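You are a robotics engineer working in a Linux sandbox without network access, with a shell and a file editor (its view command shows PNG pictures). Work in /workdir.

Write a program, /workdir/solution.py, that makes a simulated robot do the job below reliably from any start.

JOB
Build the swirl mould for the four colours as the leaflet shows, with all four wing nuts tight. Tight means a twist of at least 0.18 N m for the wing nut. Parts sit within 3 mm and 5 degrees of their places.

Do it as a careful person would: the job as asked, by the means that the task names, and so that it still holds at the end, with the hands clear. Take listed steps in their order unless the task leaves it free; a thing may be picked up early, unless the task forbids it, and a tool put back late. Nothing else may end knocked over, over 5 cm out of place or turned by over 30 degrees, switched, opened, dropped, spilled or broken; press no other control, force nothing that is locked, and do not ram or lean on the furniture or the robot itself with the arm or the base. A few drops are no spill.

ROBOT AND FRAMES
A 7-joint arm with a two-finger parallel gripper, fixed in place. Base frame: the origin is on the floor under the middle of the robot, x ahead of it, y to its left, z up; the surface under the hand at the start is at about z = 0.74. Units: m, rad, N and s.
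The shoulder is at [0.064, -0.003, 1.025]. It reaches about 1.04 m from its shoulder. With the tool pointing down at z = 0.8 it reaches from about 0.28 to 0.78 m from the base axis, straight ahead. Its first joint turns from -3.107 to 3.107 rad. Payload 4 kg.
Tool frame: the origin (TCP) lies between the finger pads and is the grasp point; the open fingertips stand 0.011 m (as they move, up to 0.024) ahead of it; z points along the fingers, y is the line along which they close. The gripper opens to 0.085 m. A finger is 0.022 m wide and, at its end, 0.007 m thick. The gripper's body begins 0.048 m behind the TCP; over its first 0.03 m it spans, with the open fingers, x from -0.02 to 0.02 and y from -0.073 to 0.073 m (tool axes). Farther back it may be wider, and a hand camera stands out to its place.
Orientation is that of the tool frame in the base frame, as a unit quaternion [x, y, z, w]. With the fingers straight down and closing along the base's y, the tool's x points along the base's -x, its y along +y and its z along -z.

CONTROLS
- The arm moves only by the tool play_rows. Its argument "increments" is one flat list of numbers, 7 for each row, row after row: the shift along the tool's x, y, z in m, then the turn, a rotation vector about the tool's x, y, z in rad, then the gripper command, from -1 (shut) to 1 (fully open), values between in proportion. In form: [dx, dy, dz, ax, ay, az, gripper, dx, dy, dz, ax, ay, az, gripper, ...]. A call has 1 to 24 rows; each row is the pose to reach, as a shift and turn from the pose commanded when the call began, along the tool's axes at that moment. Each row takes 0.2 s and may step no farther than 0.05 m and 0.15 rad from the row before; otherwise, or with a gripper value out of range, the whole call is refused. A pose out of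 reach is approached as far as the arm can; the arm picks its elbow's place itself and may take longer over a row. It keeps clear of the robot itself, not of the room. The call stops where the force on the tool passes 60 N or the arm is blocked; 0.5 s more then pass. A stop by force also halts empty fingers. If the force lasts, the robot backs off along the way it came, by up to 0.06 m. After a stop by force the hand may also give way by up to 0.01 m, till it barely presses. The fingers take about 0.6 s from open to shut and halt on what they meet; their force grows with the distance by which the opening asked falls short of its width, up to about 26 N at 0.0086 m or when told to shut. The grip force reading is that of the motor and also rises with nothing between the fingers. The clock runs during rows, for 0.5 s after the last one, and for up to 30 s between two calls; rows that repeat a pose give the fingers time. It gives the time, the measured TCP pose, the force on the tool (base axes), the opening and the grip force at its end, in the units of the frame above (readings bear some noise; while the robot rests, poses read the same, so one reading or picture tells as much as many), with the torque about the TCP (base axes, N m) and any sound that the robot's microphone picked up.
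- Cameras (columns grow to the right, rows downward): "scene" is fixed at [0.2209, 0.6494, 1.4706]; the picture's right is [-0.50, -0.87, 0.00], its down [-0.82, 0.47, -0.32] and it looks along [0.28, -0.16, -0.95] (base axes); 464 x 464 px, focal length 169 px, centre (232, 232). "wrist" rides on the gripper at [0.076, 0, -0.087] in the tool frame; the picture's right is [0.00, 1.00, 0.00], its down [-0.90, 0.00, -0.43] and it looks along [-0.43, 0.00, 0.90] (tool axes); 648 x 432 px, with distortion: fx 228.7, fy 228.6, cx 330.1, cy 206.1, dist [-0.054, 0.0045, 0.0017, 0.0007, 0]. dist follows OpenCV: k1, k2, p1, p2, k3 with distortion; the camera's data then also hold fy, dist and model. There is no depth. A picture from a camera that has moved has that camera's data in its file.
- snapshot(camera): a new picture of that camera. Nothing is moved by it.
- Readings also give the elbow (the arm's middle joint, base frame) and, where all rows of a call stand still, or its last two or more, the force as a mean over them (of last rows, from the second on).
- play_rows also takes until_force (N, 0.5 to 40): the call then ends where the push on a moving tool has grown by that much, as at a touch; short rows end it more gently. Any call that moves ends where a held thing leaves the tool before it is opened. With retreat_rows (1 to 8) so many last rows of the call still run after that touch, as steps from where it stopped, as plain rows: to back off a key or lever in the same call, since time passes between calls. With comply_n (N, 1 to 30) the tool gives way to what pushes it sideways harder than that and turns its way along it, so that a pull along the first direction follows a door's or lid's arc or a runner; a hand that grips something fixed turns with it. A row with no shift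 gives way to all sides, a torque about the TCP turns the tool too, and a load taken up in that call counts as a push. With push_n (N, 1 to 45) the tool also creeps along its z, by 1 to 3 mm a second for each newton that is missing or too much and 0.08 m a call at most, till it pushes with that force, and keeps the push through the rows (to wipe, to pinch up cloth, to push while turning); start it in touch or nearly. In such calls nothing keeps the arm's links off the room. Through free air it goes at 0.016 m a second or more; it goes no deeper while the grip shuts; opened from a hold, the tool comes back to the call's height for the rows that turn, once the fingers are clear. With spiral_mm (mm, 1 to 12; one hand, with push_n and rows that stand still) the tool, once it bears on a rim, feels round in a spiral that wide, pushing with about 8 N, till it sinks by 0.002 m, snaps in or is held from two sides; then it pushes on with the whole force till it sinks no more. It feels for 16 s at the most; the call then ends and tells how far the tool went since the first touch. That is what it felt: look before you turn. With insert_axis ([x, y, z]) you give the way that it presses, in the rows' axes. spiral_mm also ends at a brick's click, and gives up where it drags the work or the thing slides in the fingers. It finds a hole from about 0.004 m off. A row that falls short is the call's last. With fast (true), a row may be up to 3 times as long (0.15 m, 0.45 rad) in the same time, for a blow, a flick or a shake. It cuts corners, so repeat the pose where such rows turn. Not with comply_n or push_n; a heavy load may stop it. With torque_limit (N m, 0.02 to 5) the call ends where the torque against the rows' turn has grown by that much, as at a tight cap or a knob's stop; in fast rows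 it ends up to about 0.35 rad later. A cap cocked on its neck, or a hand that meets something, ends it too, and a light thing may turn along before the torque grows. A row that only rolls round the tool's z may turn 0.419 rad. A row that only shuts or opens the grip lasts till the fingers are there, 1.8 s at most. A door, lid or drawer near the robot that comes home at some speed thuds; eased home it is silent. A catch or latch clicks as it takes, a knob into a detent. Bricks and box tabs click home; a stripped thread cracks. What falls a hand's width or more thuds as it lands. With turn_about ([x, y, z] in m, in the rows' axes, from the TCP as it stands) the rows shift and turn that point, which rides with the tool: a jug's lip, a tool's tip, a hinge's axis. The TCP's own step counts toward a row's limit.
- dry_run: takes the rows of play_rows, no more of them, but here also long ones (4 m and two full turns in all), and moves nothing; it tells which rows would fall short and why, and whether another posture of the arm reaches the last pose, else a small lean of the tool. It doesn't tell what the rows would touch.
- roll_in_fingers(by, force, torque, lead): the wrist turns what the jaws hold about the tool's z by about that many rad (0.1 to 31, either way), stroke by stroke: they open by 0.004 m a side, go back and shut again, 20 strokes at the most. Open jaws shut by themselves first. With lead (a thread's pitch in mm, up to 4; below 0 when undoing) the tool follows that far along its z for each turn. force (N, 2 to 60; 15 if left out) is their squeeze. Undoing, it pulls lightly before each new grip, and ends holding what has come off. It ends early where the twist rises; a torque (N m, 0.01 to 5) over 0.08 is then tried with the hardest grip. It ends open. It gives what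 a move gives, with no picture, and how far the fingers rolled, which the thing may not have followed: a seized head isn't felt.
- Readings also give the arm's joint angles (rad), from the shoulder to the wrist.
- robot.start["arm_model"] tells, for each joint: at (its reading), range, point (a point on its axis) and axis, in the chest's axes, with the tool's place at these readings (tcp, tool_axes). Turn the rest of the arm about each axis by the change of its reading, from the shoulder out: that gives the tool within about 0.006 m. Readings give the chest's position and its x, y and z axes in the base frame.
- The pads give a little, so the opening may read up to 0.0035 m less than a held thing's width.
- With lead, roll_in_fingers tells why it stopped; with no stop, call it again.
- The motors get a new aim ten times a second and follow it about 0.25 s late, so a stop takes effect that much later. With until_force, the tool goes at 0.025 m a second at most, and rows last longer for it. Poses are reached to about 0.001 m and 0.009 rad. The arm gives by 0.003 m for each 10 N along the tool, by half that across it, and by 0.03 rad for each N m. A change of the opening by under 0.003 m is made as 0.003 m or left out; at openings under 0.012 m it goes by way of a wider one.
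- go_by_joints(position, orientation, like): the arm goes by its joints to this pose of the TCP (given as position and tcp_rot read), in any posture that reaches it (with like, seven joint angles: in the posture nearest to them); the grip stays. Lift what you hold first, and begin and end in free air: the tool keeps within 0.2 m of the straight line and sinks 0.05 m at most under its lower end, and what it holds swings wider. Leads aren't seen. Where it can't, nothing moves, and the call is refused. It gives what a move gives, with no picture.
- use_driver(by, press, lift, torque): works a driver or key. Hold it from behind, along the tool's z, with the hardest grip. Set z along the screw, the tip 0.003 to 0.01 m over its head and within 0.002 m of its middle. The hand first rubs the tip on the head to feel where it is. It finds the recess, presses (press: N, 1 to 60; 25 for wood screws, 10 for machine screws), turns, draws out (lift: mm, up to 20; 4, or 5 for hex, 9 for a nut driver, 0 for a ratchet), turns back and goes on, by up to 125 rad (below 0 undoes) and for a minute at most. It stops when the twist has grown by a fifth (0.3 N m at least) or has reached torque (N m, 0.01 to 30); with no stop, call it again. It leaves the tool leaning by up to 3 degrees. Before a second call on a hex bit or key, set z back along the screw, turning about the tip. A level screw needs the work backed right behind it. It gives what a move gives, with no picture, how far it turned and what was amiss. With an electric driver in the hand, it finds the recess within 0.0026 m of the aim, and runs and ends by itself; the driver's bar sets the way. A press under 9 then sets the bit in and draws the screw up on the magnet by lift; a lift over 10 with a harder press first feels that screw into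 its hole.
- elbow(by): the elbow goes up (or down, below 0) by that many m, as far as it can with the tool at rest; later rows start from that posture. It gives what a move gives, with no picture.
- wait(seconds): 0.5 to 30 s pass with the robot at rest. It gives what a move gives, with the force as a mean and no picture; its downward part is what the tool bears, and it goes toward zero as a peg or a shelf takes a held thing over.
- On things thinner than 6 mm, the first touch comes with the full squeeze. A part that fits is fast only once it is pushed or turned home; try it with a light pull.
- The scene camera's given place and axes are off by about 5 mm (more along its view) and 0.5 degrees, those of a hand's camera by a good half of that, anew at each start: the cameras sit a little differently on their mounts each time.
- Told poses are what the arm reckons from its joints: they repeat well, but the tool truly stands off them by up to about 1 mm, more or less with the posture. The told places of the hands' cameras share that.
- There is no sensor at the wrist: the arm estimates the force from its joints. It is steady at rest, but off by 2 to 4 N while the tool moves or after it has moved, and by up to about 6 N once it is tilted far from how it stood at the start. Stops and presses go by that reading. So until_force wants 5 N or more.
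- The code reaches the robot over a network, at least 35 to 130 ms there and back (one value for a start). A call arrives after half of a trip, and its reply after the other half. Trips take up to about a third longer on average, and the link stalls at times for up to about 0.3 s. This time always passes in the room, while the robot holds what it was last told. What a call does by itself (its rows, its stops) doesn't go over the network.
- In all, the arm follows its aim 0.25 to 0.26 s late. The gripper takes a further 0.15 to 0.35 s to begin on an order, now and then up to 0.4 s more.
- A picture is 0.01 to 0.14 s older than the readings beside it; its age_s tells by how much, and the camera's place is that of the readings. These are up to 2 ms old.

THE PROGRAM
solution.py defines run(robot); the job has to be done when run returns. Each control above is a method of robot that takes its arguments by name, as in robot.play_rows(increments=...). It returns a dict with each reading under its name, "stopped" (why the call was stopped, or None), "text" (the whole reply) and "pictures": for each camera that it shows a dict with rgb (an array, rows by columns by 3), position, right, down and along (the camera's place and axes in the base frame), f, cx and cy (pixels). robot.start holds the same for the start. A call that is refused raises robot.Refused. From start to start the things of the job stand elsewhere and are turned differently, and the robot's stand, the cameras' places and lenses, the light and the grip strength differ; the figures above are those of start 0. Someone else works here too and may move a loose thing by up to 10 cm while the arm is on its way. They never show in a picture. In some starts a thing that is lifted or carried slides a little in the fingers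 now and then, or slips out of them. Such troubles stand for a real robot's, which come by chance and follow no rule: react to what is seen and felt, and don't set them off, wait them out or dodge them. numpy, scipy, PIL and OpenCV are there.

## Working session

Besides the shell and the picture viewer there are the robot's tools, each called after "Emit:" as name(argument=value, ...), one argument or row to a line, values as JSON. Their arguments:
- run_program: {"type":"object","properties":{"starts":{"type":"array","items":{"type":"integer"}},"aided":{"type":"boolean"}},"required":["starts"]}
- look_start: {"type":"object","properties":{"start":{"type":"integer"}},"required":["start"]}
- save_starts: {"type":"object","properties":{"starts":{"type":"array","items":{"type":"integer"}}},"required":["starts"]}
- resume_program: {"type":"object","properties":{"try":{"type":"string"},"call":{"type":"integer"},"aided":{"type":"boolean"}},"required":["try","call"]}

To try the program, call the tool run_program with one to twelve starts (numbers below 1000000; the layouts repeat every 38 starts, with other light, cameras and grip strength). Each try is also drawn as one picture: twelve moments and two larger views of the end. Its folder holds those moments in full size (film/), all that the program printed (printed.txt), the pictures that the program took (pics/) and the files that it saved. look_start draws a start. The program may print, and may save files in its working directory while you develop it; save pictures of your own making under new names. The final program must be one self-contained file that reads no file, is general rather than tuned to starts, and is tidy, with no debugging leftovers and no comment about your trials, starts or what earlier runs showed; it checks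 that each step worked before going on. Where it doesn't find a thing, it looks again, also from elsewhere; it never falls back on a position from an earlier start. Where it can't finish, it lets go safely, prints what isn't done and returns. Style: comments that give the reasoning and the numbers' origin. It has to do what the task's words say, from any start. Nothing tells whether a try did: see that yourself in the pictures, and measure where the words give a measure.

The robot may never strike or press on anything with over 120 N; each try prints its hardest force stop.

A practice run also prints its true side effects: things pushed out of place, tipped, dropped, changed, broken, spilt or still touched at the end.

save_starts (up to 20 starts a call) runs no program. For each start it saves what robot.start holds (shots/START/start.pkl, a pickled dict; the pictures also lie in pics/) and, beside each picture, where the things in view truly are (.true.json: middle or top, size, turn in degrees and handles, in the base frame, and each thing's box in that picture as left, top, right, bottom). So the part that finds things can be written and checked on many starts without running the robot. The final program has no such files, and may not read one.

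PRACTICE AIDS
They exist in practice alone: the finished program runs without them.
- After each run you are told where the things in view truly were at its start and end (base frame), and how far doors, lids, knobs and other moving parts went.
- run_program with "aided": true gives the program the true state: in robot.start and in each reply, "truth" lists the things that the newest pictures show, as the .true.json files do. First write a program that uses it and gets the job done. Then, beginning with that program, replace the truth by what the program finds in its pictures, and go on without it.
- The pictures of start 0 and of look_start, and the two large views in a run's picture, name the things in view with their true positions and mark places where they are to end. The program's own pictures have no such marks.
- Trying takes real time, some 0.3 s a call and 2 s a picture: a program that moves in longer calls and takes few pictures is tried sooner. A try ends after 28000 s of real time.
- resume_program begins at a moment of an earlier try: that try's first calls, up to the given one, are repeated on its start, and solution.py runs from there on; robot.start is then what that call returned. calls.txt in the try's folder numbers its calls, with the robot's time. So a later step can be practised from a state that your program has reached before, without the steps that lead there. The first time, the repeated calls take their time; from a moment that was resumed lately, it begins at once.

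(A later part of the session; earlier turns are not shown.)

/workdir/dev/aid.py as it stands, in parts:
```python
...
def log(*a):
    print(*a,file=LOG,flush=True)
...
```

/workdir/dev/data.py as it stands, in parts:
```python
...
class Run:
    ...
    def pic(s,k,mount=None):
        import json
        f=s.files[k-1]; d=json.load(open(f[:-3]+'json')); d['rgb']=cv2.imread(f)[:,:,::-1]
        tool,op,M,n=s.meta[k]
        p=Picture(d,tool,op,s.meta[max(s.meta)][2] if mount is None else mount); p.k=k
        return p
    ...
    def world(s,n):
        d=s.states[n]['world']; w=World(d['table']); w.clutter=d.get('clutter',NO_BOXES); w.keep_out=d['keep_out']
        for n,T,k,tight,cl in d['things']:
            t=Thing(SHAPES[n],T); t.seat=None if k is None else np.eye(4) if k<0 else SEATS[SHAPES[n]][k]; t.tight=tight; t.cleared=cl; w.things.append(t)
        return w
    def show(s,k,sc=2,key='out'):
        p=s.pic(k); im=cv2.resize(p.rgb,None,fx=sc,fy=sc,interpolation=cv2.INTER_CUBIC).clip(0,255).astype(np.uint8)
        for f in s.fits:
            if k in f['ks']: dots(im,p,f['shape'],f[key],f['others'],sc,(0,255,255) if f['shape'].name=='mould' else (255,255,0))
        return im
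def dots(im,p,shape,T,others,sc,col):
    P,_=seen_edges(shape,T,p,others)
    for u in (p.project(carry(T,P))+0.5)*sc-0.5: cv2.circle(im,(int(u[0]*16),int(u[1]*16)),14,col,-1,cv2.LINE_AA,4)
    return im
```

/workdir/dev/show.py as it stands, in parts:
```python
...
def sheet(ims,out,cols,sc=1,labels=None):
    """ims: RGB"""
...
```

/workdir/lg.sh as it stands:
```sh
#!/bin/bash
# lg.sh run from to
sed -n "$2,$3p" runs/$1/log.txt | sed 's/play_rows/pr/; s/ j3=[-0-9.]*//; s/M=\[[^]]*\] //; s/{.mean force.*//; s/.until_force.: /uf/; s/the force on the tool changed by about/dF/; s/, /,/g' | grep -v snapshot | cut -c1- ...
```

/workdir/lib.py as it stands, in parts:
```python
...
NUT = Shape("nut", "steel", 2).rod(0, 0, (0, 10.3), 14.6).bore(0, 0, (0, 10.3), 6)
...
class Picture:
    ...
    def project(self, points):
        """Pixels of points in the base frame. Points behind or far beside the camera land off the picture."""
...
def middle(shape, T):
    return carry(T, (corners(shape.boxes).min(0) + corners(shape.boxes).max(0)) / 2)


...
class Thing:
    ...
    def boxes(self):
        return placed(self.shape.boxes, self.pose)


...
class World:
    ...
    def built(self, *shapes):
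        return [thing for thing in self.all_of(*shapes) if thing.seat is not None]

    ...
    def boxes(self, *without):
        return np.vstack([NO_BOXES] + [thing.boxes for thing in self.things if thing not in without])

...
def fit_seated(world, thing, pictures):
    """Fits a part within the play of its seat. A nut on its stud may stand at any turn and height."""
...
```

```bash
cd /workdir; ./lg.sh 027_start26 925 950 170; echo; ./lg.sh 027_start29 640 690 170
```

```text
   fit mould p150 n=748 s=0.72 d=[-0.3,-0.4,0.0] [-0.0,0.0,0.0]
   fit wall p150 n=77 s=0.82 d=[0.2,-0.4,0.0] [0.0,-0.0,0.1]
   fit wall p150 n=36 s=0.83 d=[-0.2,-0.5,0.0] [0.0,0.0,0.1]
   fit pin p150 n=16 s=0.56 d=[-0.1,0.0,0.0] [-0.0,-0.0,0.0]
   fit end p150 n=28 s=0.89 d=[-0.3,-0.3,-0.0] [0.0,-0.0,-0.1]
   fit end p150 n=0 s=0.00 d=[0.0,0.0,0.0] [-0.0,-0.0,0.0]
   fit pin p150 n=41 s=0.59 d=[0.1,0.0,0.0] [-0.0,0.0,0.0]
=== nut s=0.84 n=148 [-0.0,0.3,3.5] [-0.4,-0.0,60.1]
=== STEP call 455 t=806.6 built 14
#456 pr 19  t=811.7 p=[0.3592,0.4838,0.9278] F=[1.1,-0.3,0.4] op=0.0455 ff=0.1  
#457 elbow 0 {'by': 0.2} t=813.5 p=[0.3591,0.4838,0.9279] F=[1.2,0.1,-0.1] op=0.0455 ff=0.0  {'out of reach,approached as far as the arm can': 'row 1'}
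   fit mould p151 n=773 s=0.58 d=[0.3,-0.2,-0.3] [0.0,-0.0,-0.1]
   fit mould p151 n=773 s=0.59 d=[0.3,-0.3,-0.3] [0.0,-0.0,-0.1]
   fit wall p151 n=27 s=0.96 d=[0.1,-0.1,0.0] [-0.0,-0.0,-0.0]
   fit wall p151 n=131 s=0.87 d=[-0.5,-0.7,-0.0] [-0.0,0.0,0.1]
   fit pin p151 n=0 s=0.00 d=[0.0,0.0,-0.0] [0.0,-0.0,0.0]
   fit end p151 n=28 s=0.86 d=[0.1,-0.1,-0.0] [0.0,0.0,-0.0]
   fit end p151 n=0 s=0.00 d=[0.0,0.0,0.0] [-0.0,0.0,0.0]
   fit pin p151 n=20 s=0.70 d=[-0.1,0.3,0.0] [-0.0,-0.0,-0.0]
=== nut s=0.44 n=121 [-0.0,0.1,5.2] [0.1,0.2,59.9]
=== TROUBLE the nut does not show in its seat
=== BACK call 458
#459 pr 3  t=815.1 p=[0.3588,0.4839,0.9604] F=[0.4,-0.2,0.1] op=0.0455 ff=0.2  
=== ROUND call 459
#460 pr 14  t=818.8 p=[0.0603,0.4198,0.9809] F=[1.2,0.4,1.3] op=0.0851 ff=0.1  

   fit divider p124 n=302 s=0.78 d=[0.1,0.0,0.1] [0.0,-0.0,0.0]
=== holds divider 98 err=[-0.1,-0.6,0.0] tilt 0/0 yaw -135.0/-135.0
=== take divider lean 0 0 w 0.038 open 0.06 0.06 cost 0.0
#393 pr 24  t=806.2 p=[0.6629,0.0273,0.9055] F=[-0.8,0.8,1.3] op=0.0605 ff=0.0  
#394 pr 2  t=807.2 p=[0.6629,0.0271,0.9051] F=[-0.7,0.8,1.2] op=0.0605 ff=0.1  
   fit divider p126 n=155 s=0.83 d=[0.4,-0.2,-0.1] [-0.1,-0.0,-0.2]
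#396 pr 1  t=808.0 p=[0.6622,0.0271,0.8805] F=[0.0,0.2,2.4] op=0.0605 ff=0.0  
#397 pr 6 {uf7} t=810.1 p=[0.6621,0.0264,0.8441] F=[0.0,0.8,3.2] op=0.0605 ff=0.1  
#398 pr 5  t=812.2 p=[0.662,0.0264,0.8442] F=[0.0,0.8,3.5] op=0.0382 ff=30.9  
#399 pr 4  t=813.6 p=[0.6623,0.0262,0.8799] F=[0.2,0.9,-0.7] op=0.0382 ff=31.1  
#400 pr 21  t=818.5 p=[0.5543,0.3395,0.9482] F=[0.0,1.2,2.3] op=0.0382 ff=31.0  
   fit divider p127 n=153 s=0.79 d=[-0.3,-1.0,-0.3] [-0.4,0.1,0.2]
   fit divider p127 n=153 s=0.84 d=[-0.5,-1.3,-1.1] [-0.2,0.3,0.1]
   fit mould p127 n=626 s=0.77 d=[-0.3,-0.2,0.3] [-0.0,-0.0,-0.0]
   fit mould p127 n=626 s=0.77 d=[-0.3,-0.2,0.3] [-0.0,-0.0,-0.0]
   fit end p127 n=138 s=0.86 d=[0.4,-0.5,-0.0] [0.0,0.0,0.0]
   fit end p127 n=137 s=0.69 d=[0.3,-0.1,0.0] [-0.0,0.0,0.0]
#402 pr 1  t=819.5 p=[0.5544,0.3399,0.9332] F=[-0.8,1.0,2.1] op=0.0382 ff=30.6  
   fit divider p128 n=153 s=0.71 d=[-0.1,-0.9,-0.2] [-0.4,0.0,0.3]
   fit divider p128 n=153 s=0.76 d=[-0.7,-1.4,-1.3] [-0.3,0.4,0.1]
   fit mould p128 n=639 s=0.78 d=[-0.5,-0.3,0.0] [-0.0,-0.0,-0.1]
   fit mould p128 n=639 s=0.78 d=[-0.5,-0.3,0.0] [-0.0,-0.0,-0.0]
   fit end p128 n=125 s=0.80 d=[0.5,-0.5,-0.0] [-0.0,0.0,0.1]
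   fit end p128 n=123 s=0.63 d=[0.2,-0.1,0.0] [-0.0,0.0,-0.1]
#404 pr 1  t=820.5 p=[0.5541,0.3398,0.9332] F=[-0.9,0.1,2.2] op=0.0382 ff=31.2  
   fit divider p129 n=153 s=0.73 d=[0.1,-0.9,-0.1] [-0.4,-0.1,0.3]
   fit divider p129 n=153 s=0.78 d=[-0.6,-1.4,-1.3] [-0.2,0.3,0.1]
   fit mould p129 n=632 s=0.78 d=[0.4,0.3,0.1] [-0.0,-0.0,0.0]
   fit mould p129 n=632 s=0.78 d=[0.3,0.3,0.1] [-0.0,-0.0,0.0]
   fit end p129 n=120 s=0.85 d=[0.5,-0.5,-0.0] [-0.0,0.0,0.1]
   fit end p129 n=120 s=0.66 d=[0.4,-0.2,0.0] [-0.0,0.0,-0.1]
#406 pr 1  t=821.4 p=[0.5539,0.3391,0.9333] F=[0.2,0.4,2.2] op=0.0382 ff=30.9  
#407 pr 3 {uf7} t=822.6 p=[0.5548,0.3382,0.9208] F=[-1.0,0.1,6.8] op=0.0382 ff=30.6  
   fit divider p130 n=151 s=0.73 d=[-0.7,-1.0,0.4] [-0.4,0.4,0.4]
   fit divider p130 n=151 s=0.75 d=[-1.2,-1.4,-0.6] [-0.2,0.7,0.2]
#409 pr 11 {uf7} t=824.9 p=[0.5573,0.3373,0.8984] F=[-0.2,0.4,2.0] op=0.04 ff=30.5 stopped in row 6: the force on the tool changed by as much as was asked; the commanded 
#410 pr 8 {uf7} t=826.1 p=[0.5578,0.338,0.8952] F=[0.2,1.3,2.0] op=0.04 ff=30.7 stopped in row 3: the force on the tool changed by as much as was asked; the commanded pos
#411 pr 8 {uf7} t=827.3 p=[0.5567,0.3378,0.895] F=[0.0,-0.8,3.0] op=0.04 ff=30.7 stopped in row 3: the force on the tool changed by as much as was asked; the commanded po
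#412 pr 3  t=828.5 p=[0.5577,0.3366,0.9286] F=[0.5,0.5,-0.4] op=0.0392 ff=30.7  
#413 pr 3  t=829.7 p=[0.5577,0.3369,0.9282] F=[0.4,0.6,-0.4] op=0.0392 ff=30.6  
=== TROUBLE the arm did not get where it should (it fell short)
=== BACK call 413
#414 pr 3  t=830.9 p=[0.5567,0.3361,0.961] F=[1.5,1.1,0.9] op=0.0392 ff=30.4  
=== ROUND call 414
#415 pr 15  t=834.4 p=[0.4791,0.0006,1.052] F=[0.6,2.6,0.0] op=0.0392 ff=30.6  
```

```bash
cd /workdir; cat dev/data.py dev/show.py dev/sub.py; ls runs/027_start26 | head; ls runs/027_start26/pics | tail -3; for s in 15 16 25 26 27 29 30 32; do echo == $s; grep -E '=== nut' runs/027_start$s/log.txt | awk '{printf "%s ", $3}'; echo; done
```

```text
import sys,pickle; sys.path.insert(0,'/workdir'); sys.path.insert(0,'/workdir/dev')
from lib import *
import lib
from show import sheet
np.set_printoptions(suppress=True,linewidth=200,precision=3)
KIND={'mould base':BASE,'brass pin':PIN,'long mould wall':WALL,'slotted mould end':END,'divider':DIVIDER,'spacer comb':COMB,'clamp bar':BAR,'wing nut':NUT,'divider board':DIVIDER_BOARD,'mould wall board':WALL_BOARD,'swirl mould leaflet':LEAFLET}
def true_pose(t):
    s=KIND[t['name']]; T=pose(t['centre'],(0,0,t['yaw']*DEG))
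    if s is BAR: T=T@turn_z(np.pi/2)
    if s is LEAFLET: return at_height(T,0.74)@shift(0,-0.0965,0.003)@turn_x(55*DEG)
    if t['tilt']>45: T=T@turn_x(np.pi/2)
    return T@shift(z=-t['size'][2]/2)
def tcp_of(r): return pose(r['position'],Rotation.from_quat(r['tcp_rot']).as_rotvec())
def load(i):
    d=pickle.load(open(f'/workdir/data/s{i}.pkl','rb'))
    M=inv(tcp_of(d['start']))@camera_place(d['start']['pictures']['wrist'])
    pics=[Picture(x['pic'],tcp_of(x['reply']),x['reply']['opening'],M) for x in d['data']]
    th=[(KIND[t['name']],true_pose(t),t) for t in d['truth'] if t['name'] in KIND]
    return pics,th,M,d
def draw(pic,items,others=None,sc=2,col=(255,255,0)):
    im=cv2.resize(pic.rgb,None,fx=sc,fy=sc,interpolation=cv2.INTER_CUBIC).clip(0,255).astype(np.uint8)
    for k,it in enumerate(items):
        s,T=it[:2]
        o=np.vstack([NO_BOXES]+[placed(x[0].boxes,x[1]) for j,x in enumerate(items) if j!=k])
        P,_=seen_edges(s,T,pic,o)
        for u in (pic.project(carry(T,P))+0.5)*sc-0.5: cv2.circle(im,(int(u[0]*16),int(u[1]*16)),12,col,-1,cv2.LINE_AA,4)
    return im
def wire(im,pic,boxes,sc=2,col=(255,0,0)):
    for b in boxes:
        c=corners(b[None])
        for i,j in itertools.combinations(range(8),2):
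            if bin(i^j).count('1')==1:
                u=(pic.project(np.linspace(c[i],c[j],6))+0.5)*sc-0.5
                if pic.inside(u/sc,-100).all(): cv2.polylines(im,[(u*16).astype(np.int32)],False,col,1,cv2.LINE_AA,4)
    return im
def things(i):
    import json
    th={}
    for c in ('scene','wrist'):
        for t in json.load(open(f'/workdir/shots/{i}/pics/000_{c}.true.json'))['things']:
            th[(t['name'],tuple(t['centre']))]=t
    return [(KIND[t['name']],true_pose(t),t) for t in th.values() if t['name'] in KIND]
COL={'base':(150,150,160),'wall':(255,255,255),'pin':(255,200,0),'end':(255,100,160),'divider':(0,200,200),'comb':(120,90,60),'bar':(200,200,255),'nut':(255,60,60),'leaflet':(200,200,120)}
def topview(items,extra=(),sc=500,x0=-0.25,y0=-0.55,n=1.5):
    im=np.zeros((int(n*sc),int(n*sc),3),np.uint8)
    px=lambda P:(np.c_[(y0+n-P[:,1])*sc,(x0+n-P[:,0])*sc]*16).astype(np.int32)
    cv2.circle(im,tuple(int(v) for v in px(SHOULDER[None])[0]),int(0.70*sc*16),(0,90,0),1,cv2.LINE_AA,4)
    for boxes,col in [(placed(it[0].boxes,it[1]),COL.get(it[0].name,(70,90,130))) for it in items]+list(extra):
        for b in boxes: cv2.polylines(im,[cv2.convexHull(px(corners(b[None])))],True,col,1,cv2.LINE_AA,4)
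    return im
def table_from_scene(st):
    sc=st['pictures']['scene']
    p=Picture(sc,np.eye(4),0.085,camera_place(sc))
    xs=np.arange(-0.8,1.5,0.005); X,Y=np.meshgrid(xs,xs)
    px=p.project(np.dstack([X,Y,0*X+TABLE])); o=sample(p.rgb,px)*p.inside(px)[...,None]
    l=np.log(o+4); a=l[...,0]-l[...,1]; b=l[...,1]-l[...,2]
    m=((a>0.08)&(a<0.6)&(b>0.15)&(b<0.75)).astype(np.uint8)
    m=cv2.morphologyEx(m,cv2.MORPH_OPEN,np.ones((5,5)))
    n,lab,stt,c=cv2.connectedComponentsWithStats(cv2.dilate(m,np.ones((9,9))))
    k=1+np.argmax(stt[1:,4])
    pts=np.c_[X[(lab==k)&(m>0)],Y[(lab==k)&(m>0)]].astype(np.float32)
    r=cv2.minAreaRect(pts); ang=round(r[2]%90/45)%2*45*DEG
    u=np.array([np.cos(ang),np.sin(ang)]); v=np.array([-u[1],u[0]])
    far=np.percentile(pts@u,99.8); right=np.percentile(pts@v,0.3)
    return pose((*((far-0.4)*u+(right+0.66)*v),TABLE),(0,0,ang)),np.array([0.4,0.66])
def true_world(i):
    import os
    st=pickle.load(open(f'/workdir/shots/{i}/start.pkl','rb'))
    w=World(table_from_scene(st)[0]); th=things(i)
    if os.path.exists(f'/workdir/data/w{i}.pkl'): w.table,c,_=pickle.load(open(f'/workdir/data/w{i}.pkl','rb')); w.clutter=np.vstack([NO_BOXES]+[placed(box((-12,12),(-12,12),(0,30)),pose(p)) for p in c[::4]])
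    if os.path.exists(f'/workdir/data/s{i}.pkl'):
        for x in load(i)[1]:
            if not any(y[0] is x[0] and np.linalg.norm(np.subtract(x[2]['centre'],y[2]['centre']))<0.004 for y in th): th.append(x)
    w.things=[Thing(s,T) for s,T,t in th]
    def frame(P,Q):
        P=np.array(P)*MM; Q=np.array(Q); a=heading(Q[1]-Q[0])-heading(P[1]-P[0])
        T=turn_z(a); return moved(T,(*(Q.mean(0)[:2]-carry(T,(*P.mean(0),0))[:2]),TABLE))
    side=lambda t:t.pose[:3,3]@w.table[:3,1]; depth=lambda t:t.pose[:3,3]@w.table[:3,0]
    if not w.all_of(WALL_BOARD): w.things.append(Thing(WALL_BOARD,frame([(35,-75),(35,75)],[t.pose[:3,3] for t in sorted(w.all_of(END),key=depth)])))
    if not w.all_of(DIVIDER_BOARD): w.things.append(Thing(DIVIDER_BOARD,frame([(103,0),(27,0)],[t.pose[:3,3] for t in sorted(w.all_of(DIVIDER),key=side)[::2]])))
    if not w.all_of(LEAFLET): w.things.append(Thing(LEAFLET,w.table@shift(0.07,0.05)@turn_z(-np.pi/2)@shift(z=0.003)@turn_x(55*DEG)))
    w.base.seat=np.eye(4)
    return w
SHAPES={s.name:s for s in KIND.values()}; SHAPES['grooves']=WALL.grooves
class Run:
    def __init__(s,name):
        import glob
        s.dir=f'/workdir/runs/{name}'; s.files=sorted(glob.glob(s.dir+'/pics/*_wrist.png'),key=lambda f:int(f.split('/')[-1].split('_')[0])); s.meta={}; s.fits=[]; s.states={}; s.truth={}
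        f=open(s.dir+'/fits.pkl','rb')
        try:
            while 1:
                r=pickle.load(f)
                if r[0]=='pic': s.meta[r[1]]=r[2:6]; s.truth[r[1]]=r[6] if len(r)>6 else []
                elif r[0]=='state': s.states[r[1]]=dict(r[3],tag=r[2])
                else:
                    sh=SHAPES[r[2]] if isinstance(r[2],str) else Shape('mould','grey',0)
                    if sh.name=='mould': sh.edges,sh.radii,sh.boxes=[x.astype(float) for x in r[2]]; sh.cores=sh.boxes
                    s.fits.append(dict(k=r[1][0],ks=r[1],shape=sh,T=r[3],others=r[4].astype(float),spread=r[5],axes=r[6],search=r[7],out=r[8],support=r[9]))
        except EOFError: pass
        s.files=s.files[len(s.files)-len(s.meta):]
    def pic(s,k,mount=None):
        import json
        f=s.files[k-1]; d=json.load(open(f[:-3]+'json')); d['rgb']=cv2.imread(f)[:,:,::-1]
        tool,op,M,n=s.meta[k]
        p=Picture(d,tool,op,s.meta[max(s.meta)][2] if mount is None else mount); p.k=k
        return p
    def between(s,a,b): return [k for k,m in s.meta.items() if a<m[3]<=b]
    def world(s,n):
        d=s.states[n]['world']; w=World(d['table']); w.clutter=d.get('clutter',NO_BOXES); w.keep_out=d['keep_out']
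        for n,T,k,tight,cl in d['things']:
            t=Thing(SHAPES[n],T); t.seat=None if k is None else np.eye(4) if k<0 else SEATS[SHAPES[n]][k]; t.tight=tight; t.cleared=cl; w.things.append(t)
        return w
    def show(s,k,sc=2,key='out'):
        p=s.pic(k); im=cv2.resize(p.rgb,None,fx=sc,fy=sc,interpolation=cv2.INTER_CUBIC).clip(0,255).astype(np.uint8)
        for f in s.fits:
            if k in f['ks']: dots(im,p,f['shape'],f[key],f['others'],sc,(0,255,255) if f['shape'].name=='mould' else (255,255,0))
        return im
def dots(im,p,shape,T,others,sc,col):
    P,_=seen_edges(shape,T,p,others)
    for u in (p.project(carry(T,P))+0.5)*sc-0.5: cv2.circle(im,(int(u[0]*16),int(u[1]*16)),14,col,-1,cv2.LINE_AA,4)
    return im
import cv2,numpy as np,os
def sheet(ims,out,cols,sc=1,labels=None):
    """ims: RGB"""
    if os.path.exists(out): os.remove(out)
    ims=[np.clip(i,0,255).astype(np.uint8) for i in ims]; ims=[np.dstack([i]*3) if i.ndim==2 else i[:,:,::-1] for i in ims]
    ims=[cv2.resize(i,None,fx=sc,fy=sc,interpolation=cv2.INTER_AREA if sc<1 else cv2.INTER_CUBIC) for i in ims]
    h=max(i.shape[0] for i in ims); w=max(i.shape[1] for i in ims)
    ims=[np.ascontiguousarray(np.pad(i,((0,h-i.shape[0]),(0,w-i.shape[1]),(0,0)))) for i in ims]
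    for i,l in zip(ims,labels or []): cv2.putText(i,str(l),(4,h-6),0,0.5,(0,255,255),1)
    while len(ims)%cols: ims.append(ims[0]*0)
    cv2.imwrite(out,np.vstack([np.hstack(ims[i:i+cols]) for i in range(0,len(ims),cols)]))
def sub(path,*pairs):
    path='/workdir/'+path; s=open(path).read()
    for a,b in zip(pairs[::2],pairs[1::2]):
        assert s.count(a)==1,(path,a,s.count(a))
        s=s.replace(a,b)
    open(path,'w').write(s)
def cut(path,start,end,new):
    path='/workdir/'+path; s=open(path).read(); a=s.index(start); b=s.index(end,a) if end else len(s)
    open(path,'w').write(s[:a]+new+s[b:])
calls.txt
film
film.png
fits.pkl
log.txt
pics
printed.txt
solution.py
709_wrist.png
712_wrist.json
712_wrist.png
== 15
s=0.87 s=0.74 s=0.73 s=0.80 s=0.83 s=0.82 s=0.77 s=0.78 s=0.69 s=0.79 s=0.88 s=0.78 
== 16
s=0.77 s=0.77 s=0.85 s=0.79 s=0.66 s=0.78 s=0.81 s=0.77 s=0.79 s=0.83 s=0.80 s=0.78 
== 25
s=0.83 s=0.77 s=0.78 s=0.78 s=0.69 s=0.69 s=0.82 s=0.86 s=0.81 s=0.71 s=0.88 s=0.68 
== 26
s=0.84 s=0.44 s=0.64 s=0.47 s=0.64 s=0.46 s=0.66 s=0.45 s=0.63 s=0.49 
== 27
s=0.70 s=0.61 s=0.64 s=0.69 s=0.60 s=0.74 s=0.73 s=0.83 s=0.50 s=0.61 s=0.48 s=0.66 s=0.41 s=0.68 s=0.60 s=0.53 s=0.84 s=0.70 s=0.68 s=0.62 
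== 29

== 30
s=0.77 s=0.75 s=0.72 s=0.83 s=0.90 s=0.77 s=0.79 s=0.76 s=0.74 s=0.77 s=0.78 s=0.68 
== 32
s=0.81 s=0.76 s=0.76 s=0.75 s=0.68 s=0.79 s=0.82 s=0.84 s=0.75 s=0.75 s=0.93 s=0.79 
```

```bash
cd /workdir/dev; cat > tmp.py <<'E'
from data import *
r=Run('027_start26')
w=r.world(455)
nut=w.built(NUT)[0]
ims=[]
for k in (150,151):
    p=r.pic(k)
    c=p.project(middle(NUT,nut.pose)[None])[0].astype(int)
    f=fit_seated(w,nut,[p]); print(f.support,f.count)
    sc=6
    im=cv2.resize(p.rgb,None,fx=sc,fy=sc,interpolation=cv2.INTER_CUBIC).clip(0,255).astype(np.uint8)
    im2=dots(im.copy(),p,NUT,f.pose,w.boxes(nut),sc,(255,0,0))
    for i in (im,im2): ims.append(i[(c[1]-40)*sc:(c[1]+40)*sc,(c[0]-45)*sc:(c[0]+45)*sc])
sheet(ims,'/workdir/v.png',2)
E
OMP_NUM_THREADS=1 python tmp.py
```

```text
0.8378378378378378 148
0.43089430894308944 123
```

View /workdir/v.png

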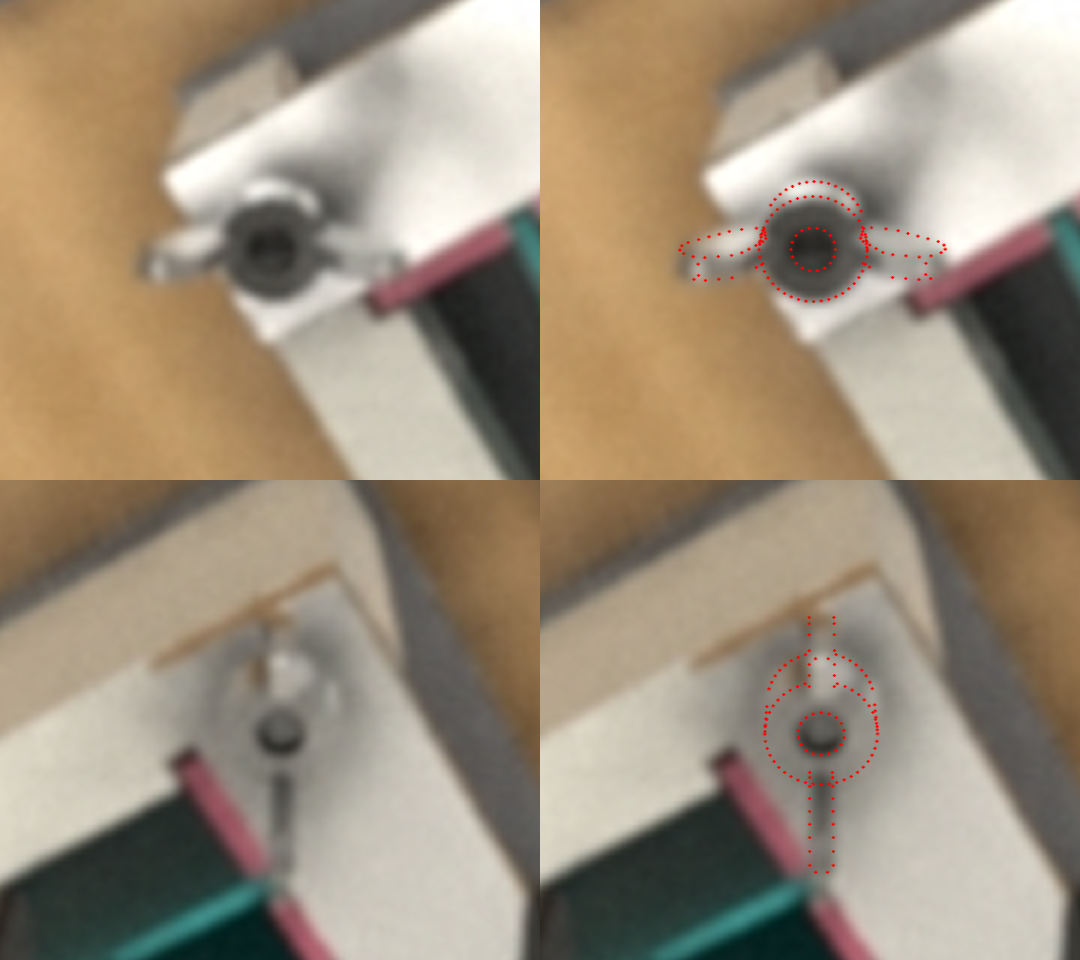

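```bash
cd /workdir/dev; cat > tmp.py <<'E'
from data import *
r=Run('027_start29')
ims=[r.show(k,2)[100:800,200:1100] for k in (129,130)]
sheet(ims,'/workdir/v.png',2)
for k in (127,128,129,130,131):
    print(k,[(t['name'][:7],t['centre'],t['yaw'],t['tilt']) for t in r.truth[k] if t['name'] in('divider','slotted mould end') and np.linalg.norm(np.subtract(t['centre'][:2],(0.514,0.382)))<0.15])
E
OMP_NUM_THREADS=1 python tmp.py; cd ..; ./lg.sh 027_start29 724 850 150 | grep -v -E 'fit (end|mould)'
```

```text
127 [('slotted', [0.59, 0.301, 0.795], 43.0, 0), ('slotted', [0.439, 0.462, 0.795], 43.0, 180), ('divider', [0.514, 0.383, 0.9], -47.0, 0)]
128 [('slotted', [0.59, 0.301, 0.795], 43.0, 0), ('slotted', [0.439, 0.462, 0.795], 43.0, 180), ('divider', [0.514, 0.383, 0.885], -47.0, 0)]
129 [('slotted', [0.59, 0.301, 0.795], 43.0, 0), ('slotted', [0.439, 0.462, 0.795], 43.0, 180), ('divider', [0.514, 0.384, 0.885], -47.0, 0)]
130 [('slotted', [0.591, 0.302, 0.795], 43.0, 0), ('slotted', [0.439, 0.462, 0.795], 43.0, 180), ('divider', [0.514, 0.383, 0.875], -47.0, 2)]
131 [('slotted', [0.59, 0.302, 0.795], 43.0, 0), ('slotted', [0.438, 0.462, 0.795], 43.0, 180)]
=== STEP call 447 t=876.3 built 7
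   fit divider p143 n=153 s=0.27 d=[-0.6,-0.6,0.7] [0.2,0.4,0.6]
   fit divider p143 n=153 s=0.59 d=[-2.5,-2.9,2.0] [0.1,1.8,2.4]
#449 pr 24  t=896.8 p=[0.5543,0.3415,0.9713] F=[0.4,-0.3,1.5] op=0.0392 ff=31.0  
#450 pr 2  t=897.9 p=[0.5541,0.3409,0.9483] F=[-1.0,-0.2,0.4] op=0.0392 ff=30.3  
   fit divider p144 n=151 s=0.57 d=[0.3,0.2,-0.1] [0.2,-0.1,0.2]
   fit divider p144 n=151 s=0.56 d=[0.0,0.0,-0.3] [0.3,0.0,0.0]
#452 pr 1  t=898.9 p=[0.5544,0.3411,0.9332] F=[-0.1,0.7,2.4] op=0.0392 ff=31.0  
   fit divider p145 n=151 s=0.62 d=[-0.6,0.2,0.5] [-0.1,0.5,-0.3]
   fit divider p145 n=151 s=0.60 d=[-0.1,-0.2,-0.2] [0.0,0.1,-0.1]
#454 pr 1  t=899.8 p=[0.5538,0.3414,0.9344] F=[-0.2,0.3,1.0] op=0.0392 ff=31.1  
   fit divider p146 n=151 s=0.63 d=[0.2,0.1,0.1] [-0.0,-0.1,0.1]
   fit divider p146 n=151 s=0.68 d=[0.1,0.4,0.7] [-0.2,-0.0,0.0]
#456 pr 1  t=900.8 p=[0.554,0.3415,0.9328] F=[-0.3,0.5,1.7] op=0.0392 ff=31.4  
#457 pr 3 {uf7} t=902.0 p=[0.5532,0.3407,0.9187] F=[0.5,0.5,3.5] op=0.0392 ff=31.0  
   fit divider p147 n=148 s=0.72 d=[-0.5,0.0,0.3] [-0.2,0.4,-0.3]
   fit divider p147 n=148 s=0.70 d=[-0.6,0.0,0.3] [-0.2,0.4,-0.3]
#459 pr 11 {uf7} t=904.0 p=[0.5548,0.3407,0.9067] F=[-0.3,0.7,2.4] op=0.04 ff=30.7 stopped in row 5: the force on the tool changed by as much as was a
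#460 pr 9 {uf7} t=905.1 p=[0.554,0.3411,0.9075] F=[0.1,1.0,3.1] op=0.04 ff=31.3 stopped in row 3: the force on the tool changed by as much as was aske
#461 pr 9 {uf7} t=906.4 p=[0.5542,0.3412,0.9051] F=[1.3,0.9,2.6] op=0.04 ff=30.8 stopped in row 3: the force on the tool changed by as much as was ask
#462 pr 3  t=907.6 p=[0.5549,0.3404,0.9306] F=[-0.1,1.1,0.5] op=0.0396 ff=31.0  
   fit divider p148 n=151 s=0.56 d=[-0.9,-1.8,0.8] [-0.8,0.7,0.5]
   fit divider p148 n=151 s=0.60 d=[-1.4,-1.8,1.1] [-0.9,1.0,0.4]
#464 pr 1  t=908.5 p=[0.5537,0.3399,0.9322] F=[0.3,1.4,1.8] op=0.0396 ff=31.0  
   fit divider p149 n=151 s=0.60 d=[-0.7,-1.8,0.7] [-0.8,0.6,0.7]
   fit divider p149 n=151 s=0.61 d=[-1.2,-1.6,1.4] [-1.0,0.9,0.6]
#466 pr 1  t=909.5 p=[0.5537,0.3401,0.9329] F=[0.0,1.0,1.7] op=0.0396 ff=30.7  
   fit divider p150 n=151 s=0.59 d=[-1.5,-1.7,1.0] [-0.9,1.0,0.4]
   fit divider p150 n=151 s=0.60 d=[-1.4,-1.5,1.8] [-1.1,1.0,0.5]
#468 pr 1  t=910.4 p=[0.5535,0.3402,0.9324] F=[0.7,2.4,1.9] op=0.0396 ff=30.5  
   fit divider p151 n=151 s=0.62 d=[-1.2,-1.7,0.9] [-0.8,0.9,0.4]
   fit divider p151 n=151 s=0.64 d=[-1.2,-1.9,0.7] [-0.8,0.8,0.5]
#470 pr 1  t=911.4 p=[0.5536,0.3401,0.9325] F=[0.8,2.5,1.9] op=0.0396 ff=30.2  
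#471 pr 3 {uf7} t=912.6 p=[0.5526,0.3399,0.9177] F=[-0.7,0.7,2.3] op=0.0396 ff=31.3  
   fit divider p152 n=147 s=0.69 d=[-0.9,-1.8,0.8] [-0.8,0.7,0.5]
   fit divider p152 n=147 s=0.67 d=[-0.9,-1.8,1.0] [-0.9,0.7,0.5]
#473 pr 11 {uf7} t=914.1 p=[0.5535,0.3391,0.913] F=[0.1,1.5,3.4] op=0.0396 ff=30.8 stopped in row 4: the force on the tool changed by as much as was a
#474 pr 10 {uf7} t=915.3 p=[0.5533,0.3393,0.9126] F=[-0.1,1.2,4.1] op=0.0396 ff=31.3 stopped in row 3: the force on the tool changed by as much as was
#475 pr 10 {uf7} t=916.6 p=[0.5541,0.3398,0.9105] F=[0.2,0.5,0.4] op=0.0396 ff=30.1 stopped in row 3: the force on the tool changed by as much as was 
#476 pr 2  t=917.6 p=[0.5539,0.3397,0.9316] F=[1.3,1.2,-0.5] op=0.0396 ff=30.9  
#477 pr 3  t=918.8 p=[0.5538,0.3396,0.9311] F=[1.3,1.3,-0.4] op=0.0396 ff=30.9  
=== TROUBLE the arm did not get where it should (it fell short)
=== BACK call 477
#478 pr 2  t=919.7 p=[0.5542,0.339,0.9605] F=[-0.6,1.2,0.6] op=0.0396 ff=30.7  
=== ROUND call 478
#479 pr 18  t=923.9 p=[0.4677,-0.1018,1.0499] F=[0.1,1.1,0.9] op=0.0396 ff=31.0  
#481 pr 9  t=926.4 p=[0.4774,0.0498,1.0501] F=[-0.9,1.2,0.9] op=0.0396 ff=30.7  
#483 pr 9  t=928.9 p=[0.4326,0.1944,1.0503] F=[1.1,0.4,0.2] op=0.0396 ff=30.9  
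#484 elbow 0 {'by': 0.2} t=929.8 p=[0.4327,0.1943,1.0502] F=[1.1,0.5,0.2] op=0.0396 ff=31.2  {'out of reach,approached as far as the arm can': 'row 1'
#486 pr 9  t=932.2 p=[0.3381,0.3138,1.0501] F=[0.2,0.3,2.2] op=0.0396 ff=30.6  
#487 elbow 0 {'by': 0.2} t=933.1 p=[0.3383,0.3137,1.05] F=[0.2,0.3,2.1] op=0.0396 ff=31.2  {'out of reach,approached as far as the arm can': 'row 1'}
#489 pr 9  t=935.6 p=[0.2089,0.3925,1.0497] F=[0.6,-0.3,1.1] op=0.0396 ff=30.4  
#490 elbow 0 {'by': 0.2} t=937.1 p=[0.2092,0.3925,1.0497] F=[-0.6,-0.5,0.9] op=0.0396 ff=30.1  {'out of reach,approached as far as the arm can': 'row 
#492 pr 9  t=939.5 p=[0.0597,0.4201,1.0506] F=[0.2,0.6,1.8] op=0.0392 ff=31.4  
#493 elbow 0 {'by': 0.2} t=940.4 p=[0.0598,0.42,1.0505] F=[0.1,0.5,1.8] op=0.0392 ff=30.4  {'out of reach,approached as far as the arm can': 'row 1'}
#495 pr 24  t=945.9 p=[0.0595,0.5865,1.0581] F=[-0.6,0.2,1.6] op=0.0392 ff=30.9  
#496 pr 10  t=948.5 p=[0.0596,0.6202,1.0491] F=[0.0,-1.1,3.7] op=0.0392 ff=31.0  
#498 pr 11  t=951.3 p=[0.2799,0.5804,1.0492] F=[0.4,1.0,0.3] op=0.0392 ff=30.4  
#500 pr 11  t=954.2 p=[0.4723,0.4644,1.0495] F=[0.1,0.0,2.3] op=0.0392 ff=30.6  
#502 pr 11  t=957.1 p=[0.6102,0.2887,1.0495] F=[-0.7,0.6,-0.6] op=0.0392 ff=30.9  
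#503 elbow 0 {'by': 0.2} t=958.0 p=[0.6102,0.2888,1.0494] F=[-0.8,0.7,-0.7] op=0.0392 ff=30.7  {'out of reach,approached as far as the arm can': 'row 
#505 pr 11  t=960.8 p=[0.6748,0.0728,1.0504] F=[0.3,2.9,-0.2] op=0.0392 ff=30.4  
#506 elbow 0 {'by': 0.2} t=961.7 p=[0.6747,0.073,1.0505] F=[0.4,2.8,-0.3] op=0.0392 ff=30.5  {'out of reach,approached as far as the arm can': 'row 1'
#508 pr 11  t=964.6 p=[0.6312,-0.1423,1.049] F=[0.2,2.3,1.1] op=0.0392 ff=31.0  
#509 elbow 0 {'by': 0.2} t=965.8 p=[0.6312,-0.1427,1.0492] F=[-0.1,0.8,0.6] op=0.0392 ff=31.2  {'out of reach,approached as far as the arm can': 'row 
=== STOCK complete
=== STEP call 510 t=965.8 built 7
#511 pr 1  t=987.7 p=[0.6317,-0.1425,1.0662] F=[-0.5,1.1,-0.2] op=0.0392 ff=30.5  
#512 pr 24  t=993.2 p=[0.3242,0.5184,1.0655] F=[-0.6,0.2,1.9] op=0.0392 ff=30.7  
#513 pr 12  t=996.2 p=[0.0451,0.5801,1.0641] F=[0.6,0.0,1.7] op=0.0392 ff=30.8  
#514 pr 24 {uf7} t=1002.6 p=[0.0452,0.5792,0.9219] F=[0.3,0.3,2.8] op=0.0392 ff=31.5  
#515 pr 24 {uf7} t=1007.2 p=[0.045,0.5807,0.8359] F=[1.2,1.1,0.3] op=0.0382 ff=31.2 stopped in row 13: the force on the tool changed by as much as was
#516 pr 5  t=1009.2 p=[0.0456,0.5795,0.8363] F=[0.6,1.3,1.3] op=0.0601 ff=0.1  
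#517 pr 4  t=1010.6 p=[0.0454,0.579,0.8962] F=[0.5,1.2,0.6] op=0.0601 ff=0.0  
=== TROUBLE the divider had to be put down
=== BACK call 517
#518 pr 5  t=1012.2 p=[0.0457,0.5793,0.9606] F=[0.0,0.4,2.2] op=0.0601 ff=0.0  
```

View /workdir/v.png

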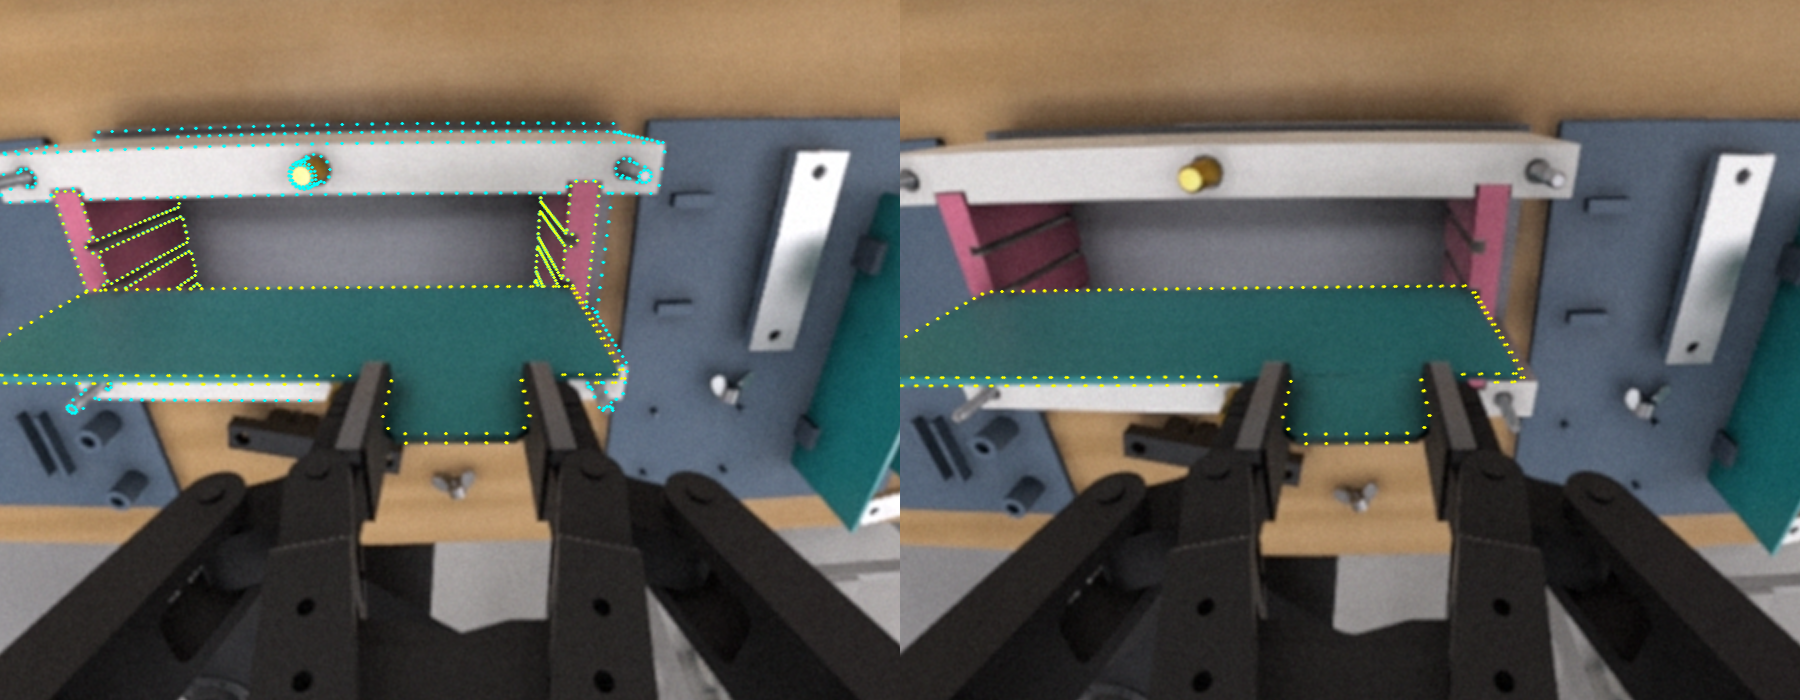

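```bash
cd /workdir; for s in 15 25 27; do echo "== $s"; grep -n -B4 -A0 'TROUBLE' runs/027_start$s/log.txt | cut -c1-150 | grep -v -E 'fit (wall|pin|end) '; done; ./lg.sh 027_start26 335 360 150 | grep -v -E 'fit (wall|mould)'
```

```text
== 15
88-#68 snapshot
89-#69 play_rows 24  t=154.7 p=[0.3455, 0.3818, 0.8145] F=[-0.3, 0.3, 0.5] M=[0.02, -0.11, 0.15] op=0.0852 ff=0.0 j3=-0.572  
90-#70 play_rows 2  t=155.7 p=[0.3454, 0.3811, 0.814] F=[1.6, -0.6, 2.8] M=[0.02, 0.17, 0.0] op=0.0852 ff=0.0 j3=-0.611  
91-#71 snapshot
92:=== TROUBLE the nut is not where it was
== 25
76-#61 play_rows 24  t=139.5 p=[0.4226, 0.2189, 0.8867] F=[-0.4, -1.2, -1.3] M=[0.22, -0.11, 0.04] op=0.0491 ff=0.1 j3=0.079  
77-#62 play_rows 5  t=141.1 p=[0.4227, 0.2194, 0.8246] F=[1.0, -0.8, -1.2] M=[0.15, 0.22, -0.05] op=0.0491 ff=0.1 j3=0.103  
78-#63 snapshot
79-   fit nut p20 n=153 s=0.22 d=[2.0, 0.0, -3.7] [0.0, -0.2, -0.0]
80:=== TROUBLE the nut is not where it was
== 27
35-#33 snapshot
36-#34 play_rows 11  t=51.7 p=[0.6749, -0.0813, 1.0491] F=[0.9, 1.8, 0.9] M=[-0.13, 0.38, 0.15] op=0.0852 ff=0.1 j3=0.487  
37-#35 elbow 0 {'by': 0.2} t=53.1 p=[0.6749, -0.0814, 1.0492] F=[0.8, 0.4, 0.7] M=[-0.07, 0.3, 0.19] op=0.0852 ff=0.1 j3=0.267  {'out of reach, approa
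38-#36 snapshot
39:=== TROUBLE the mould is not in sight
--
1177-=== nut s=0.50 n=131 [0.3, -0.2, -1.3] [-0.2, 0.0, 44.5]
1178:=== TROUBLE the nut does not show in its seat
--
1234-=== nut s=0.48 n=110 [0.5, -0.2, -1.0] [0.1, 0.0, 43.6]
1235:=== TROUBLE the nut does not show in its seat
--
1291-=== nut s=0.41 n=121 [0.7, -0.1, 0.1] [0.0, -0.1, 43.3]
1292:=== TROUBLE the nut does not show in its seat
--
1533-#900 play_rows 4  t=1826.8 p=[0.5586, 0.2469, 0.9259] F=[0.3, -0.2, 0.0] M=[-0.04, 0.12, 0.12] op=0.0461 ff=0.1 j3=-0.213  
1534-#901 snapshot
1535-   fit mould p230 n=924 s=0.48 d=[-0.8, 0.9, -0.6] [-0.0, 0.0, -0.1]
1536-   fit mould p230 n=924 s=0.47 d=[-0.8, 1.0, -0.6] [-0.0, 0.0, -0.0]
1537:=== TROUBLE the mould is not where it was
   fit pin p57 n=110 s=0.28 d=[19.2,0.1,2.5] [0.1,-10.3,0.1]
   fit pin p57 n=78 s=0.40 d=[5.1,0.2,0.5] [0.2,-3.5,0.0]
   fit pin p57 n=41 s=0.39 d=[-3.2,-0.0,0.2] [0.0,1.2,-0.0]
   fit pin p57 n=36 s=0.44 d=[-1.1,-0.1,-0.1] [0.0,0.1,0.0]
   fit pin p57 n=36 s=0.42 d=[-0.9,-0.1,-0.3] [-0.0,-0.0,0.0]
   fit pin p57 n=36 s=0.42 d=[-0.8,-0.1,-0.3] [-0.0,0.0,0.0]
   fit pin p57 n=48 s=0.52 d=[1.9,-0.0,-1.7] [0.0,-1.2,0.0]
   fit pin p57 n=48 s=0.33 d=[1.2,0.0,-1.1] [0.0,-0.7,0.0]
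   fit pin p57 n=48 s=0.50 d=[0.1,0.1,-1.2] [0.0,0.3,0.0]
   fit pin p57 n=51 s=0.57 d=[-1.1,-0.0,-0.5] [-0.0,1.0,-0.0]
   fit pin p57 n=75 s=0.47 d=[11.7,0.2,-1.0] [0.1,-5.9,0.0]
   fit pin p57 n=96 s=0.36 d=[12.1,0.3,-0.0] [0.2,-6.3,0.0]
   fit pin p57 n=103 s=0.29 d=[9.2,0.1,0.9] [0.1,-5.1,0.0]
   fit pin p57 n=106 s=0.26 d=[3.8,0.8,1.3] [0.3,-2.2,0.0]
   fit pin p57 n=104 s=0.15 d=[3.0,0.5,1.4] [0.2,-2.0,0.0]
   fit pin p57 n=105 s=0.15 d=[4.9,0.5,0.7] [0.1,-2.6,0.0]
   fit pin p57 n=106 s=0.14 d=[3.3,-0.1,-5.3] [-0.0,-0.7,0.0]
   fit pin p57 n=102 s=0.14 d=[-9.0,0.1,3.6] [0.0,4.1,-0.0]
   fit pin p57 n=102 s=0.18 d=[-7.5,-0.5,3.5] [-0.2,2.8,0.0]
   fit pin p57 n=84 s=0.11 d=[-4.2,0.6,3.1] [0.2,1.1,-0.0]
   fit pin p57 n=84 s=0.11 d=[-5.3,-0.4,2.4] [-0.1,1.5,0.0]
   fit pin p57 n=84 s=0.11 d=[-4.3,0.5,1.9] [0.1,1.2,-0.0]
   fit pin p57 n=84 s=0.12 d=[-2.5,0.5,1.5] [0.1,0.5,-0.0]
   fit pin p57 n=84 s=0.15 d=[-4.2,-0.5,0.6] [-0.1,1.3,0.0]
=== TROUBLE the pin has moved in the fingers
=== BACK call 188
```

```bash
cd /workdir; cat > dev/attempts.py <<'E'
import glob,re,sys,collections
C=collections.defaultdict(list)
for f in sorted(sum((glob.glob(f'/workdir/runs/{p}*/log.txt') for p in sys.argv[1:]),[])):
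    cur=None
    for i,l in enumerate(open(f)):
        if l.startswith('=== take'): cur=[l.split()[2],0,0,f.split('/')[-2],i]
        elif cur and l.startswith(('=== set_down','=== haul')): cur=None
        elif cur and l.startswith(('=== STEP','=== TROUBLE')):
            if cur[1]: C[cur[0]].append(cur[1:])
            cur=None
        elif cur and 'fit mould' in l: cur[2]=1
        elif cur and cur[2] and 'until_force' in l: cur[1]+=1; cur[2]=0
for k,v in C.items(): print(k,len(v),[(x[2][-11:].replace('_start',':'),x[3],x[0]) for x in v if x[0]>1])
E
python dev/attempts.py 025 026 027
```

```text
bar 20 []
wall 24 [('026:61', 151, 2)]
pin 24 []
end 24 [('027:25', 351, 4), ('027:29', 369, 2)]
divider 35 [('026:58', 384, 6), ('026:58', 571, 6), ('026:62', 422, 3), ('027:15', 590, 5), ('027:29', 900, 2), ('027:30', 525, 2)]
comb 9 []
nut 31 [('027:15', 901, 2), ('027:16', 1206, 2), ('027:25', 1089, 3), ('027:27', 1008, 3)]
```

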